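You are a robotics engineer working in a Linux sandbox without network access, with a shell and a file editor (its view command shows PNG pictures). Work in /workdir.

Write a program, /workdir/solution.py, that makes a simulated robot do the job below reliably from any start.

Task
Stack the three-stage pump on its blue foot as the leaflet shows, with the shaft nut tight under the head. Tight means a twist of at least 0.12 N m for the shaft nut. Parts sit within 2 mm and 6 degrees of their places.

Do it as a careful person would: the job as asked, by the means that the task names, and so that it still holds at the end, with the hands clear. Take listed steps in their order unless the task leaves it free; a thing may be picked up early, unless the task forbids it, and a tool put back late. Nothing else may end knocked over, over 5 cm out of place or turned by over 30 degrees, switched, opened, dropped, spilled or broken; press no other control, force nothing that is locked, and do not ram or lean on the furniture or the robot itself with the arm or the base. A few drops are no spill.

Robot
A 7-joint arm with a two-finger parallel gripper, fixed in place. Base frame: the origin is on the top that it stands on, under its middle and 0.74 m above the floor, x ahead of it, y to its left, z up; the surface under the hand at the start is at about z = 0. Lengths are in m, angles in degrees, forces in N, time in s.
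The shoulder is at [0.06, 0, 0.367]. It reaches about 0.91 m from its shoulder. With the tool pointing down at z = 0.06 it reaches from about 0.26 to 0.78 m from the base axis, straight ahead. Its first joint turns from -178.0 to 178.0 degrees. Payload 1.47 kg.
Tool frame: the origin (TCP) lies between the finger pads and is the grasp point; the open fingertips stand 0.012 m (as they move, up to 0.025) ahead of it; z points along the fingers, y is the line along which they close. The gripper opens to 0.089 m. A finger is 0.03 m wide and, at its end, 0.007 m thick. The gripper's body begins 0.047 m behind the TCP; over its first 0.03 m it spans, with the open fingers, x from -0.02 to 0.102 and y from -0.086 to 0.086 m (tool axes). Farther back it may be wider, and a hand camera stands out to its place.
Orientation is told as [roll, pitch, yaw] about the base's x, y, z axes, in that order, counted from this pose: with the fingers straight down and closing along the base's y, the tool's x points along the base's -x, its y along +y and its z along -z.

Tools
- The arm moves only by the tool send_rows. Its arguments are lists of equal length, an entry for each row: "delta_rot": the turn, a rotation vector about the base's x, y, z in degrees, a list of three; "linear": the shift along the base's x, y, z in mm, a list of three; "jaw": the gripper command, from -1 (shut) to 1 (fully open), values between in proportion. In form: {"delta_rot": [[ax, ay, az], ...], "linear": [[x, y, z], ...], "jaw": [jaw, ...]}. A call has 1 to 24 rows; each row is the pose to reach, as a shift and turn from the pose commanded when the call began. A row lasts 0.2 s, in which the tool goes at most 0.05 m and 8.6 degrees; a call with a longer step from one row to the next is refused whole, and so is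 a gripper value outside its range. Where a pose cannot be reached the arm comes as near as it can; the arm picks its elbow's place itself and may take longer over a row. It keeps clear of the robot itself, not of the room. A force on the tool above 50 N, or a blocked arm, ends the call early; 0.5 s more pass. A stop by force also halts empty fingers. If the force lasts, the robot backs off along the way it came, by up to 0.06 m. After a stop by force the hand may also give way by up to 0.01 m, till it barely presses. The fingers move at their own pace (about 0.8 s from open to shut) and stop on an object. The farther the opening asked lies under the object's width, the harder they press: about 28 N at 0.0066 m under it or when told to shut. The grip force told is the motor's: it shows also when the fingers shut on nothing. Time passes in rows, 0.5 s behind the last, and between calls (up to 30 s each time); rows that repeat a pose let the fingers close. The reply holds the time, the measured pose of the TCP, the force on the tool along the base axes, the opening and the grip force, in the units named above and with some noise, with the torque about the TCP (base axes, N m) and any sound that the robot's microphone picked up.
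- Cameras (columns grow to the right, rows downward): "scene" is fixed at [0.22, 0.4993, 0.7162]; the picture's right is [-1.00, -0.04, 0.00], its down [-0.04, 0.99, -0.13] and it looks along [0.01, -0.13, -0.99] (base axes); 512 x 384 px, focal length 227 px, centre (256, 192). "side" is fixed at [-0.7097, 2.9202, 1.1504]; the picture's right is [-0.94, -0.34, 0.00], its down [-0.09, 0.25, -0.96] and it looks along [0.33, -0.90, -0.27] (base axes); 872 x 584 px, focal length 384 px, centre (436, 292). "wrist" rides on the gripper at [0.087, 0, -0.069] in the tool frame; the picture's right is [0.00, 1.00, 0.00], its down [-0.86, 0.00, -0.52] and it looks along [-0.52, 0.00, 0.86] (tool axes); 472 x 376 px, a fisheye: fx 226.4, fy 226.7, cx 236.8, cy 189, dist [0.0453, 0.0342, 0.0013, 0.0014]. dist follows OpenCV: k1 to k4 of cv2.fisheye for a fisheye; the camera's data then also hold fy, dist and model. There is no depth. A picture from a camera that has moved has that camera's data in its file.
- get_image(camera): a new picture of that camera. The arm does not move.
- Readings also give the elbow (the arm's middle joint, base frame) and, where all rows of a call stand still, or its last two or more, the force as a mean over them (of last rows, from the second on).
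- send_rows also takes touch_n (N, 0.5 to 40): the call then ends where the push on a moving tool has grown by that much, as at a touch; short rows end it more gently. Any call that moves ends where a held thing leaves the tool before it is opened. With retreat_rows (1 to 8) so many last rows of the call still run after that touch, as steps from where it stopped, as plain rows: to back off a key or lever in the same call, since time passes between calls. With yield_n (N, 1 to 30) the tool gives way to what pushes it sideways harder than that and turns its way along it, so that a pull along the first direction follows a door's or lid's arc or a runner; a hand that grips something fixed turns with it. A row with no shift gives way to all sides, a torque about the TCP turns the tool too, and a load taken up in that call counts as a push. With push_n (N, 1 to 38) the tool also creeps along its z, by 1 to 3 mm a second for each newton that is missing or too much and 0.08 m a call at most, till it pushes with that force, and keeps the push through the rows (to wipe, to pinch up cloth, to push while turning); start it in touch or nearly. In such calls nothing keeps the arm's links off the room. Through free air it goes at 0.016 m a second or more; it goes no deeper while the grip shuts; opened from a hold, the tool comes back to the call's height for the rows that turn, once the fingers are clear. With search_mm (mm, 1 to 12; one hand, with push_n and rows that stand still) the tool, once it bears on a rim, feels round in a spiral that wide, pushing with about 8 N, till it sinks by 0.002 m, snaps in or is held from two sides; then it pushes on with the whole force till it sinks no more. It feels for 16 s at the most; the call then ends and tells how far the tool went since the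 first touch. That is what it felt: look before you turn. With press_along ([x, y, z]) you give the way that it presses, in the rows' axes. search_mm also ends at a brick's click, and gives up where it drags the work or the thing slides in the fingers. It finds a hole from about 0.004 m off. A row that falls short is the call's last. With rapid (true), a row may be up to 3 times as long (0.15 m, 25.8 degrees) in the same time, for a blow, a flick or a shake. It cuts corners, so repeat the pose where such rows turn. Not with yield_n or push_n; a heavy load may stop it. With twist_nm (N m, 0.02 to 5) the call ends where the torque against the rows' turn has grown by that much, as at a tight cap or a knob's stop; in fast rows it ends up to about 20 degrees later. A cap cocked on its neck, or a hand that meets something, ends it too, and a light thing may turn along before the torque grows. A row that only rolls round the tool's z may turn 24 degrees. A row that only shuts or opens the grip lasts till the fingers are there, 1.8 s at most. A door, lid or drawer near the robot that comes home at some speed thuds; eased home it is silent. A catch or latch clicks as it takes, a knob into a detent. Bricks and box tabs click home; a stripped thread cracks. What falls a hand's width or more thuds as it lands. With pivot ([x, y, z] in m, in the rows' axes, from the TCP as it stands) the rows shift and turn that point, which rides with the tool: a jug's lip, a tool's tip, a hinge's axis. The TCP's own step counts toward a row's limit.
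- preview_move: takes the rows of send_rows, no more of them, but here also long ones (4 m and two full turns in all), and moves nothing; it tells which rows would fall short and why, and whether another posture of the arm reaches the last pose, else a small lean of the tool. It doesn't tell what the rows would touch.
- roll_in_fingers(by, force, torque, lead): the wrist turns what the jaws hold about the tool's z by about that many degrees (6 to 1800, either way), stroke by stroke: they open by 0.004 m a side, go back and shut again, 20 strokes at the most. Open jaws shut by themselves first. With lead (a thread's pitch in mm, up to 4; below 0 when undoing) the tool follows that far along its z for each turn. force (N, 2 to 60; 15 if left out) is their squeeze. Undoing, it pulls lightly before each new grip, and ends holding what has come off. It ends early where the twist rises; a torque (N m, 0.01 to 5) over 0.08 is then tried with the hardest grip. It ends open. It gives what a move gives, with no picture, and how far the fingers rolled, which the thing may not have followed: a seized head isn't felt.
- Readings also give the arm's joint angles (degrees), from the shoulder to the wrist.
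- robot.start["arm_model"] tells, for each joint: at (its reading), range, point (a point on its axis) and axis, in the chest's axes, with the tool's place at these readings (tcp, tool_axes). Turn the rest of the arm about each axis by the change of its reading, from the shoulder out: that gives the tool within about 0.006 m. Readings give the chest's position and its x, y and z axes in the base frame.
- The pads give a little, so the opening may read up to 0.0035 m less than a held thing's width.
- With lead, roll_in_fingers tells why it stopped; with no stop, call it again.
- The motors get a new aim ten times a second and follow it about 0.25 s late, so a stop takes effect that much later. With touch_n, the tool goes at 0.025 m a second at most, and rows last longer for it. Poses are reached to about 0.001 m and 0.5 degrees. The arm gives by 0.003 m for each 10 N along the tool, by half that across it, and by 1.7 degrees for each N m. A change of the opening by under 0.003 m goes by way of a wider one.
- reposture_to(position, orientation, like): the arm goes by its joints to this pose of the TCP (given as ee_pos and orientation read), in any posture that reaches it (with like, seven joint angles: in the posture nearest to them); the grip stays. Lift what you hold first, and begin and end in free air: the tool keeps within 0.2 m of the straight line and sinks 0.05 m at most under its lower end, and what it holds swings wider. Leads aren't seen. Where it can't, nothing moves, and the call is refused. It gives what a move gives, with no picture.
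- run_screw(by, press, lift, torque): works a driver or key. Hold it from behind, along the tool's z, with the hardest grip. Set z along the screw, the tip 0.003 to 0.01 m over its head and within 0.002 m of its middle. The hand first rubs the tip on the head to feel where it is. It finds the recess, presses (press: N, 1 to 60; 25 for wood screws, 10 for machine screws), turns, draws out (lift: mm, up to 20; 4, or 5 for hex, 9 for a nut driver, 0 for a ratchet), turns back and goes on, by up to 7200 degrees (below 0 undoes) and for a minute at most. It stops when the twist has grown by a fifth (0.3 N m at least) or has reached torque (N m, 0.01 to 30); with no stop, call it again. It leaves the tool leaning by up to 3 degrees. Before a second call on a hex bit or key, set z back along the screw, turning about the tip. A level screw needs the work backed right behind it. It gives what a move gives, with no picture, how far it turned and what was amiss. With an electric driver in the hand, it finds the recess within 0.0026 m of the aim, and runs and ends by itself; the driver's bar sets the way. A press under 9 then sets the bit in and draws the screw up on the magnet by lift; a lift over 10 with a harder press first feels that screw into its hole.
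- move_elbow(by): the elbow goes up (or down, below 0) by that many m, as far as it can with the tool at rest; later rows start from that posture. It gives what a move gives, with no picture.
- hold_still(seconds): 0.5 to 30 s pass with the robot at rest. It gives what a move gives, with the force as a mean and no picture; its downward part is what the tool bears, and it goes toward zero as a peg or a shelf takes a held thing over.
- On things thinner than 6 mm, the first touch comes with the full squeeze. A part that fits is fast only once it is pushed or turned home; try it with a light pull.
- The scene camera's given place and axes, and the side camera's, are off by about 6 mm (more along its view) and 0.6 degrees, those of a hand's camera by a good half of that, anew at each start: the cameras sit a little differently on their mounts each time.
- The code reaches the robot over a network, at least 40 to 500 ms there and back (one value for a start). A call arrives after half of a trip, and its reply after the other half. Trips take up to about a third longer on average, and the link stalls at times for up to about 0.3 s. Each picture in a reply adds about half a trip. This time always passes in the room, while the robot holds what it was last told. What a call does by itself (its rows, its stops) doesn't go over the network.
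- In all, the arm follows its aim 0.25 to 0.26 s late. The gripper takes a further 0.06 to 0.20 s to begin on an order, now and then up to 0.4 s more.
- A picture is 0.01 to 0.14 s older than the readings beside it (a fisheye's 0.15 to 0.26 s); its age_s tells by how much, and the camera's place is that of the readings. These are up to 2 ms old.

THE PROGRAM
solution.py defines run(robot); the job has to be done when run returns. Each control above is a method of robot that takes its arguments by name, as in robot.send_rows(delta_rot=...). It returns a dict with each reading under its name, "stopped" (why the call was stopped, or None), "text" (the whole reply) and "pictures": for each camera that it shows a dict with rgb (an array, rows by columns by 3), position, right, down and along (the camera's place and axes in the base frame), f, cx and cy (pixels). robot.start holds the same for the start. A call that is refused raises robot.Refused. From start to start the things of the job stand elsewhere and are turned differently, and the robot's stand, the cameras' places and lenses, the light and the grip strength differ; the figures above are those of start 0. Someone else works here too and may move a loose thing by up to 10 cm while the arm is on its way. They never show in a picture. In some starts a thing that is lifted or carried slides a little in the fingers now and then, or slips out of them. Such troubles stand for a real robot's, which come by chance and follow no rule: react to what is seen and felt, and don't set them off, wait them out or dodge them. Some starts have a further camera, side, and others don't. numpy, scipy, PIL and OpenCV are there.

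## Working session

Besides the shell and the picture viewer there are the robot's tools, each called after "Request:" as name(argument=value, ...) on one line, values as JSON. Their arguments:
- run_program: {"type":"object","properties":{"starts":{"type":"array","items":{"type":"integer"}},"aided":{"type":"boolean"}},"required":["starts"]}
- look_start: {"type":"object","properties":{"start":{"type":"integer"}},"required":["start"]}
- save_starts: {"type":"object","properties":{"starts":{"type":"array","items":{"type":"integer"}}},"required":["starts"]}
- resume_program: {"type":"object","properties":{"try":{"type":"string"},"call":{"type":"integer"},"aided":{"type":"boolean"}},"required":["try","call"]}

Start 0 reads:
time_s: 0.0
ee_pos: [0.1213, 0.4087, 0.3719]
orientation: [0.0, 0.0, 0.0]
contact_force: [0.2, 0.6, 0.4]
moment: [-0.02, 0.01, 0.03]
opening: 0.0888
grasp_force: 0.1
joint angles: [76.7, -12.3, 4.3, 122.5, 1.0, 69.8, -99.4]
elbow: [0.0548, -0.0099, 0.6645]
chest position: [0.0002, -0.0003, 0.367]
chest axes: [[1.0, 0.0, 0.0], [0.0, 1.0, 0.0], [0.0, 0.0, 1.0]]
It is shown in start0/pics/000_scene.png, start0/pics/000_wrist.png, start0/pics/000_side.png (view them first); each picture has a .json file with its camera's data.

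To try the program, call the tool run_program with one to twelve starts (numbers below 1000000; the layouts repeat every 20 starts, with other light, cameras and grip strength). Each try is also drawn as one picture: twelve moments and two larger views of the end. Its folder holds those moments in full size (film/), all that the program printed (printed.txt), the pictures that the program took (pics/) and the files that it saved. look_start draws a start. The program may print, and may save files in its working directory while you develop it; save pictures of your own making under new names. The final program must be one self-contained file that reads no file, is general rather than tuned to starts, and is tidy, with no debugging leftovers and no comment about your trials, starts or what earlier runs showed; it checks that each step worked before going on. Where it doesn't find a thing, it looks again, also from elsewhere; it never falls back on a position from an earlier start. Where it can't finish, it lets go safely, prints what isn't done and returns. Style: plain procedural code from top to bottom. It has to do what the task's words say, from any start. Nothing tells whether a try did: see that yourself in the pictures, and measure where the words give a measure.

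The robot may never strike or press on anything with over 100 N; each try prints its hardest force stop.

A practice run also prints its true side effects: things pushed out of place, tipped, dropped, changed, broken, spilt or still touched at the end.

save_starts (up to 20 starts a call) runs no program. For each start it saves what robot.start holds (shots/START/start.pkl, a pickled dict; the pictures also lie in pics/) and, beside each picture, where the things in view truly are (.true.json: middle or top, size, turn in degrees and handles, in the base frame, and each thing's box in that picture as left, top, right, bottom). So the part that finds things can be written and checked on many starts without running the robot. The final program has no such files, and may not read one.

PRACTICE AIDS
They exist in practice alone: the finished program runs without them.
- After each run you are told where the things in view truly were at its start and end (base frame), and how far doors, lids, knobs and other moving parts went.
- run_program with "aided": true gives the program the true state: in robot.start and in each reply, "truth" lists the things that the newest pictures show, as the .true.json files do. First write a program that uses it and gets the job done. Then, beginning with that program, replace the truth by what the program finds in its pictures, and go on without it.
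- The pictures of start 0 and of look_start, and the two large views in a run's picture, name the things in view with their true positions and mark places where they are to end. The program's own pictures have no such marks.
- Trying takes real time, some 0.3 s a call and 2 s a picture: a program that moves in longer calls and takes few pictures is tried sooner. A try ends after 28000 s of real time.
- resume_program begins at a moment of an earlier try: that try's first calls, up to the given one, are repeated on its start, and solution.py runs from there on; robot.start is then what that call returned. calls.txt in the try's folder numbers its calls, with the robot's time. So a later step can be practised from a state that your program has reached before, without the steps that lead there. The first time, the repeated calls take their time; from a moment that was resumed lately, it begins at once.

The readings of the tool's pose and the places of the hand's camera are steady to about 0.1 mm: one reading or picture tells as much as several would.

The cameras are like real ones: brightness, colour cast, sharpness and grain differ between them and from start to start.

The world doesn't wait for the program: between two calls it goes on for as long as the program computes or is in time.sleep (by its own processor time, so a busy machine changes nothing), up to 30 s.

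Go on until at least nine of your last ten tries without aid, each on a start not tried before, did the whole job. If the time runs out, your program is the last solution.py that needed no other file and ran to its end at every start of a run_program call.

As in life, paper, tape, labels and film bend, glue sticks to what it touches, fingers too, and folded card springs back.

```bash
cd /workdir; ls -laR . | head -60; for f in start0/pics/*.json; do echo $f; cat $f; echo; done; nproc; free -g; python3 -c "import cv2,scipy,numpy,sys;print(cv2.__version__,scipy.__version__,numpy.__version__,sys.version)"; pip list 2>/dev/null
```

```text
.:
total 16
drwxr-xr-x  4 agent agent 4096 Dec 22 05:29 .
drwxr-xr-x 22 root  root  4096 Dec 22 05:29 ..
drwxr-xr-x  2 agent agent 4096 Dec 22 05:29 pics
drwxr-xr-x  3 agent agent 4096 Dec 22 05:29 start0

./pics:
total 8
drwxr-xr-x 2 agent agent 4096 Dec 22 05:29 .
drwxr-xr-x 4 agent agent 4096 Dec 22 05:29 ..

./start0:
total 12
drwxr-xr-x 3 agent agent 4096 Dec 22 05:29 .
drwxr-xr-x 4 agent agent 4096 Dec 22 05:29 ..
drwxr-xr-x 2 agent agent 4096 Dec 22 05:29 pics

./start0/pics:
total 1192
drwxr-xr-x 2 agent agent   4096 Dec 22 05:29 .
drwxr-xr-x 3 agent agent   4096 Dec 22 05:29 ..
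-rw-r--r-- 1 agent agent    197 Jan  1  1970 000_scene.json
-rw-r--r-- 1 agent agent 261297 Jan  1  1970 000_scene.png
-rw-r--r-- 1 agent agent    200 Jan  1  1970 000_side.json
-rw-r--r-- 1 agent agent 703819 Jan  1  1970 000_side.png
-rw-r--r-- 1 agent agent    268 Jan  1  1970 000_wrist.json
-rw-r--r-- 1 agent agent 229652 Jan  1  1970 000_wrist.png
start0/pics/000_scene.json
{"position": [0.22, 0.4993, 0.7162], "right": [-0.9991, -0.0416, 0.0], "down": [-0.0412, 0.9901, -0.1343], "along": [0.0056, -0.1342, -0.9909], "f": 226.6, "cx": 256.0, "cy": 192.0, "age_s": 0.091}
start0/pics/000_side.json
{"position": [-0.7097, 2.9202, 1.1504], "right": [-0.9398, -0.3416, 0.0], "down": [-0.0924, 0.2541, -0.9627], "along": [0.3289, -0.9048, -0.2704], "f": 384.3, "cx": 436.0, "cy": 292.0, "age_s": 0.093}
start0/pics/000_wrist.json
{"position": [0.0345, 0.409, 0.4405], "right": [0.0005, 1.0, 0.0019], "down": [0.8549, -0.0014, 0.5187], "along": [0.5187, 0.0014, -0.8549], "f": 226.4, "cx": 236.8, "cy": 189.0, "fy": 226.7, "dist": [0.0453, 0.0342, 0.0013, 0.0014], "model": "fisheye", "age_s": 0.19}
2
               total        used        free      shared  buff/cache   available
Mem:               3           0           3           0           0           3
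Swap:              0           0           0
4.12.0 1.16.1 2.3.5 3.13.15 (main, Aug  5 2026, 12:25:43) [GCC 15.3.0]
```

View /workdir/start0/pics/000_scene.png

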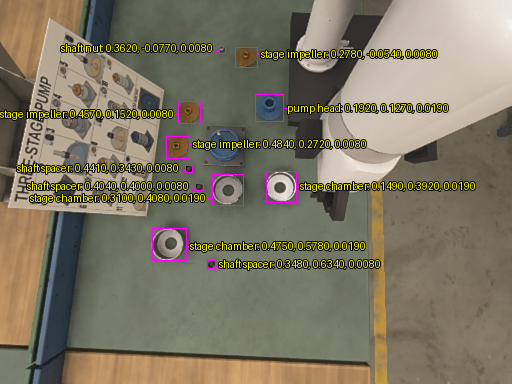

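View /workdir/start0/pics/000_wrist.png

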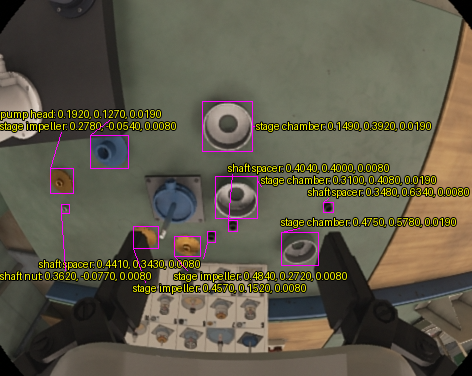

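View /workdir/start0/pics/000_side.png

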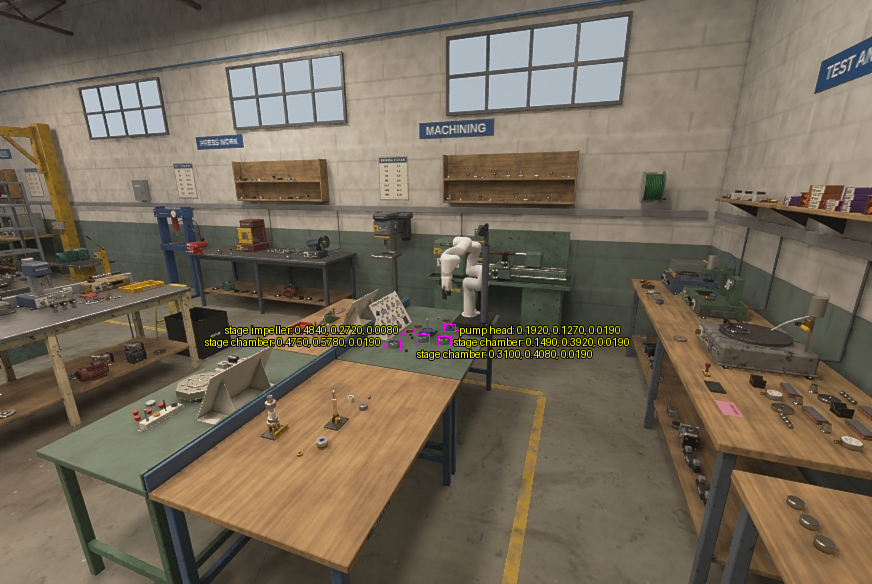

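Request:
save_starts(starts=[0,1,2,3,4,5,6,7,8,9,10,11,12,13,14,15,16,17,18,19])

```text
shots/0: start.pkl, pics/000_scene.true.json, pics/000_wrist.true.json, pics/000_side.true.json
shots/1: start.pkl, pics/000_scene.true.json, pics/000_wrist.true.json, pics/000_side.true.json
shots/2: start.pkl, pics/000_scene.true.json, pics/000_wrist.true.json, pics/000_side.true.json
shots/3: start.pkl, pics/000_scene.true.json, pics/000_wrist.true.json, pics/000_side.true.json
shots/4: start.pkl, pics/000_scene.true.json, pics/000_wrist.true.json, pics/000_side.true.json
shots/5: start.pkl, pics/000_scene.true.json, pics/000_wrist.true.json, pics/000_side.true.json
shots/6: start.pkl, pics/000_scene.true.json, pics/000_wrist.true.json, pics/000_side.true.json
shots/7: start.pkl, pics/000_scene.true.json, pics/000_wrist.true.json, pics/000_side.true.json
shots/8: start.pkl, pics/000_scene.true.json, pics/000_wrist.true.json, pics/000_side.true.json
shots/9: start.pkl, pics/000_scene.true.json, pics/000_wrist.true.json, pics/000_side.true.json
shots/10: start.pkl, pics/000_scene.true.json, pics/000_wrist.true.json, pics/000_side.true.json
shots/11: start.pkl, pics/000_scene.true.json, pics/000_wrist.true.json, pics/000_side.true.json
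shots/12: start.pkl, pics/000_scene.true.json, pics/000_wrist.true.json, pics/000_side.true.json
shots/13: start.pkl, pics/000_scene.true.json, pics/000_wrist.true.json, pics/000_side.true.json
shots/14: start.pkl, pics/000_scene.true.json, pics/000_wrist.true.json, pics/000_side.true.json
shots/15: start.pkl, pics/000_scene.true.json, pics/000_wrist.true.json, pics/000_side.true.json
shots/16: start.pkl, pics/000_scene.true.json, pics/000_wrist.true.json, pics/000_side.true.json
shots/17: start.pkl, pics/000_scene.true.json, pics/000_wrist.true.json, pics/000_side.true.json
shots/18: start.pkl, pics/000_scene.true.json, pics/000_wrist.true.json, pics/000_side.true.json
shots/19: start.pkl, pics/000_scene.true.json, pics/000_wrist.true.json, pics/000_side.true.json
```

```bash
cd /workdir; ls shots/0 shots/0/pics; cat shots/0/pics/000_scene.true.json; echo; python3 -c "
import pickle
d=pickle.load(open('shots/0/start.pkl','rb'))
for k,v in d.items():
    if k=='pictures':
        for c,p in v.items(): print(c,{a:(b if a!='rgb' else b.shape) for a,b in p.items()})
    else: print(k,repr(v))
"
```

```text
shots/0:
pics
start.pkl

shots/0/pics:
000_scene.json
000_scene.png
000_scene.true.json
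000_side.json
000_side.png
000_side.true.json
000_wrist.json
000_wrist.png
000_wrist.true.json
{"time_s": 0.0, "things": [{"name": "shaft spacer", "centre": [0.441, 0.343, 0.008], "size": [0.021, 0.021, 0.016], "yaw": -147.0, "tilt": 0, "foot_top_z": [0.0, 0.016], "box": [185, 165, 192, 172]}, {"name": "stage chamber", "centre": [0.149, 0.392, 0.019], "size": [0.091, 0.091, 0.038], "yaw": -137.0, "tilt": 0, "foot_top_z": [0.0, 0.038], "box": [266, 171, 296, 202]}, {"name": "stage impeller", "centre": [0.484, 0.272, 0.008], "size": [0.071, 0.072, 0.016], "yaw": 98.0, "tilt": 0, "foot_top_z": [0.0, 0.016], "box": [166, 136, 189, 158]}, {"name": "shaft spacer", "centre": [0.348, 0.634, 0.008], "size": [0.021, 0.021, 0.016], "yaw": 90.0, "tilt": 0, "foot_top_z": [0.0, 0.016], "box": [207, 260, 215, 268]}, {"name": "stage chamber", "centre": [0.475, 0.578, 0.019], "size": [0.091, 0.091, 0.038], "yaw": 128.0, "tilt": 0, "foot_top_z": [0.0, 0.038], "box": [152, 228, 186, 260]}, {"name": "stage impeller", "centre": [0.278, -0.054, 0.008], "size": [0.071, 0.072, 0.016], "yaw": -73.0, "tilt": 0, "foot_top_z": [0.0, 0.016], "box": [235, 47, 257, 67]}, {"name": "shaft spacer", "centre": [0.404, 0.4, 0.008], "size": [0.021, 0.021, 0.016], "yaw": 31.0, "tilt": 0, "foot_top_z": [0.0, 0.016], "box": [195, 183, 203, 190]}, {"name": "stage chamber", "centre": [0.31, 0.408, 0.019], "size": [0.091, 0.091, 0.038], "yaw": -153.0, "tilt": 0, "foot_top_z": [0.0, 0.038], "box": [212, 174, 243, 205]}, {"name": "stage impeller", "centre": [0.457, 0.152, 0.008], "size": [0.071, 0.072, 0.016], "yaw": -159.0, "tilt": 0, "foot_top_z": [0.0, 0.016], "box": [178, 101, 200, 123]}, {"name": "pump head", "centre": [0.192, 0.127, 0.019], "size": [0.091, 0.091, 0.038], "yaw": 67.0, "tilt": 0, "foot_top_z": [0.0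, 0.038], "box": [255, 94, 283, 121]}, {"name": "shaft nut", "centre": [0.362, -0.077, 0.008], "size": [0.017, 0.02, 0.015], "yaw": -78.0, "tilt": 0, "foot_top_z": [0.0, 0.015], "box": [219, 45, 225, 53]}]}
stopped None
text 'time_s: 0.0\nee_pos: [0.1213, 0.4087, 0.3719]\norientation: [0.0, 0.0, 0.0]\ncontact_force: [0.2, 0.6, 0.4]\nmoment: [-0.02, 0.01, 0.03]\nopening: 0.0888\ngrasp_force: 0.1\njoint angles: [76.7, -12.3, 4.3, 122.5, 1.0, 69.8, -99.4]\nelbow: [0.0548, -0.0099, 0.6645]\nchest position: [0.0002, -0.0003, 0.367]\nchest axes: [[1.0, 0.0, 0.0], [0.0, 1.0, 0.0], [0.0, 0.0, 1.0]]'
time_s 0.0
ee_pos [0.1213, 0.4087, 0.3719]
orientation [0.0, 0.0, 0.0]
contact_force [0.2, 0.6, 0.4]
moment [-0.02, 0.01, 0.03]
opening 0.0888
grasp_force 0.1
joint angles [76.7, -12.3, 4.3, 122.5, 1.0, 69.8, -99.4]
elbow [0.0548, -0.0099, 0.6645]
chest position [0.0002, -0.0003, 0.367]
chest axes [[1.0, 0.0, 0.0], [0.0, 1.0, 0.0], [0.0, 0.0, 1.0]]
scene {'position': array([0.22  , 0.4993, 0.7162]), 'right': array([-0.9991, -0.0416,  0.    ]), 'down': array([-0.0412,  0.9901, -0.1343]), 'along': array([ 0.0056, -0.1342, -0.9909]), 'f': 226.6, 'cx': 256.0, 'cy': 192.0, 'age_s': 0.091, 'rgb': (384, 512, 3)}
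wrist {'position': array([0.0345, 0.409 , 0.4405]), 'right': array([5.0e-04, 1.0e+00, 1.9e-03]), 'down': array([ 0.8549, -0.0014,  0.5187]), 'along': array([ 0.5187,  0.0014, -0.8549]), 'f': 226.4, 'cx': 236.8, 'cy': 189.0, 'fy': 226.7, 'dist': array([0.0453, 0.0342, 0.0013, 0.0014]), 'model': 'fisheye', 'age_s': 0.19, 'rgb': (376, 472, 3)}
side {'position': array([-0.7097,  2.9202,  1.1504]), 'right': array([-0.9398, -0.3416,  0.    ]), 'down': array([-0.0924,  0.2541, -0.9627]), 'along': array([ 0.3289, -0.9048, -0.2704]), 'f': 384.3, 'cx': 436.0, 'cy': 292.0, 'age_s': 0.093, 'rgb': (584, 872, 3)}
arm_model {'at': [76.71, -12.31, 4.35, 122.49, 0.99, 69.79, -99.38], 'range': [[-175.0, 175.0], [-116.0, 118.0], [-175.0, 175.0], [-3.0, 181.0], [-175.0, 175.0], [-95.0, 178.0], [-175.0, 175.0]], 'point': [[0.06, 0.0, 0.0], [0.06, 0.0, 0.0], [0.0456, -0.0608, 0.2863], [0.0535, -0.0101, 0.2975], [0.1089, 0.3336, 0.2519], [0.1089, 0.3336, 0.2519], [0.1213, 0.4086, 0.1549]], 'axis': [[0.0, 0.0, 1.0], [-0.9732, 0.2298, 0.0], [-0.049, -0.2075, 0.977], [-0.9875, 0.1571, -0.0162], [0.1529, 0.9259, -0.3455], [-0.9866, 0.163, 0.0001], [-0.0001, 0.0001, -1.0]], 'slides': [False, False, False, False, False, False, False], 'tcp': [0.1213, 0.4086, 0.0051], 'tool_axes': [[-1.0, 0.0, 0.0001], [0.0, 1.0, 0.0001], [-0.0001, 0.0001, -1.0]]}
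```

```bash
cd /workdir; mkdir -p tmp; python3 -c "
import pickle,cv2,numpy as np
for cam in ['scene','wrist']:
  for part in range(2):
    ims=[]
    for s in range(part*10,part*10+10):
        d=pickle.load(open(f'shots/{s}/start.pkl','rb'))
        p=d['pictures'][cam]
        im=p['rgb'][:,:,::-1].copy()
        if cam=='scene': print(s,d['ee_pos'],d['orientation'],d['joint angles'] if 'joint angles' in d else '',list(d['pictures']),im.shape,p['position'],p['f'], d['pictures']['wrist']['f'],d['pictures']['wrist']['rgb'].shape)
        im=cv2.resize(im,(512,384))
        cv2.putText(im,str(s),(5,25),0,1,(0,0,255),2)
        ims.append(im)
    ims+= [np.zeros_like(ims[0])]*2
    cv2.imwrite(f'tmp/{cam}{part}.png',np.vstack([np.hstack(ims[i*4:i*4+4]) for i in range(3)]))
"
```

```text
0 [0.1213, 0.4087, 0.3719] [0.0, 0.0, 0.0] [76.7, -12.3, 4.3, 122.5, 1.0, 69.8, -99.4] ['scene', 'wrist', 'side'] (384, 512, 3) [0.22   0.4993 0.7162] 226.6 226.4 (376, 472, 3)
1 [0.2248, -0.3313, 0.4109] [0.0, 0.0, 0.0] [-68.7, -21.3, 4.3, 124.2, 1.6, 77.1, 114.9] ['scene', 'wrist', 'side'] (384, 512, 3) [ 0.3978 -0.4993  0.7166] 228.0 226.4 (376, 472, 3)
2 [0.4248, 0.3068, 0.4053] [0.0, 0.0, 0.0] [34.1, -0.6, 6.0, 104.7, 0.1, 75.8, -140.0] ['scene', 'wrist', 'side'] (384, 512, 3) [0.2211 0.6451 0.5591] 236.8 226.4 (376, 472, 3)
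3 [0.4154, 0.2041, 0.3616] [0.0, 0.0, 0.0] [60.6, -14.4, -28.0, 124.5, -7.2, 68.5, -144.0] ['scene', 'wrist', 'side'] (384, 512, 3) [0.2231 0.6473 0.5579] 171.6 226.4 (376, 472, 3)
4 [0.2363, 0.3478, 0.3732] [0.0, 0.0, 0.0] [56.0, -16.9, 6.3, 126.5, 2.0, 70.3, -118.6] ['scene', 'wrist', 'side'] (384, 512, 3) [0.3978 0.6469 0.7175] 198.4 226.4 (376, 472, 3)
5 [0.4022, 0.3257, 0.3345] [0.0, 0.0, 0.0] [37.4, 0.3, 6.2, 115.3, 0.0, 64.3, -136.4] ['scene', 'wrist', 'side'] (384, 512, 3) [0.0519 0.4966 0.5576] 228.3 226.4 (376, 472, 3)
6 [0.4802, 0.0007, 0.4058] [0.0, 0.0, 0.0] [85.5, -39.8, -63.8, 113.8, -35.1, 87.0, -149.8] ['scene', 'wrist', 'side'] (384, 512, 3) [0.2242 0.6474 0.7189] 193.8 226.4 (376, 472, 3)
7 [0.4502, -0.1076, 0.4013] [0.0, 0.0, 0.0] [-43.7, -16.1, 24.8, 119.6, 6.9, 75.1, 158.5] ['scene', 'wrist', 'side'] (384, 512, 3) [ 0.2221 -0.6479  0.717 ] 180.4 226.4 (376, 472, 3)
8 [0.4602, 0.0493, 0.3503] [0.0, 0.0, -0.1] [89.7, -44.4, -64.7, 124.4, -39.8, 81.0, -139.3] ['scene', 'wrist', 'side'] (384, 512, 3) [0.2225 0.6471 0.5577] 173.7 226.4 (376, 472, 3)
9 [0.237, 0.4685, 0.375] [0.0, 0.0, 0.0] [62.3, 4.5, 7.3, 103.7, -0.6, 71.8, -110.2] ['scene', 'wrist', 'side'] (384, 512, 3) [0.4003 0.6463 0.7175] 218.9 226.4 (376, 472, 3)
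10 [0.4059, -0.2222, 0.37] [0.0, 0.0, 0.0] [-55.2, -13.5, 20.5, 123.1, 5.0, 69.7, 143.0] ['scene', 'wrist', 'side'] (384, 512, 3) [0.0541 0.4986 0.7181] 195.8 226.4 (376, 472, 3)
11 [0.4121, -0.305, 0.3601] [0.0, 0.0, 0.1] [-43.4, -1.8, 2.5, 113.6, 0.1, 68.3, 139.0] ['scene', 'wrist', 'side'] (384, 512, 3) [0.0507 0.4951 0.5588] 235.5 226.4 (376, 472, 3)
12 [0.1602, 0.3658, 0.3471] [0.0, 0.0, 0.0] [68.1, -18.2, 5.9, 132.0, 2.0, 66.2, -107.1] ['scene', 'wrist', 'side'] (384, 512, 3) [0.3995 0.6461 0.5578] 235.1 226.4 (376, 472, 3)
13 [0.4623, 0.0502, 0.4206] [0.0, 0.0, 0.0] [86.6, -37.7, -58.9, 114.5, -31.6, 87.7, -144.6] ['scene', 'wrist', 'side'] (384, 512, 3) [ 0.2199 -0.4956  0.7183] 239.2 226.4 (376, 472, 3)
14 [0.3929, 0.0655, 0.3616] [0.0, 0.0, 0.0] [71.0, -42.6, -46.5, 134.9, -29.9, 79.1, -140.6] ['scene', 'wrist', 'side'] (384, 512, 3) [0.0532 0.4972 0.558 ] 192.5 226.4 (376, 472, 3)
15 [0.1928, 0.4672, 0.3448] [0.0, 0.0, 0.0] [67.9, 2.4, 6.4, 111.2, -0.3, 66.4, -105.6] ['scene', 'wrist', 'side'] (384, 512, 3) [0.3985 0.6463 0.5578] 226.4 226.4 (376, 472, 3)
16 [0.4545, -0.088, 0.3359] [0.0, 0.0, 0.0] [-99.6, -50.8, 66.7, 125.2, 45.8, 83.4, 129.4] ['scene', 'wrist', 'side'] (384, 512, 3) [0.0539 0.6484 0.7179] 192.3 226.4 (376, 472, 3)
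17 [0.381, -0.0908, 0.4055] [0.0, 0.0, 0.0] [-84.7, -49.5, 46.5, 128.3, 33.5, 90.4, 129.9] ['scene', 'wrist', 'side'] (384, 512, 3) [0.2193 0.6452 0.5587] 237.2 226.4 (376, 472, 3)
18 [0.2303, 0.4593, 0.3856] [0.0, 0.0, 0.0] [64.1, 2.2, 5.7, 104.8, -0.2, 73.1, -110.2] ['scene', 'wrist', 'side'] (384, 512, 3) [0.2201 0.6456 0.5582] 197.6 226.4 (376, 472, 3)
19 [0.4316, 0.02, 0.3634] [0.0, -0.1, 0.0] [81.1, -49.2, -57.7, 128.0, -40.0, 85.2, -140.8] ['scene', 'wrist', 'side'] (384, 512, 3) [0.221  0.646  0.7178] 214.3 226.4 (376, 472, 3)
```

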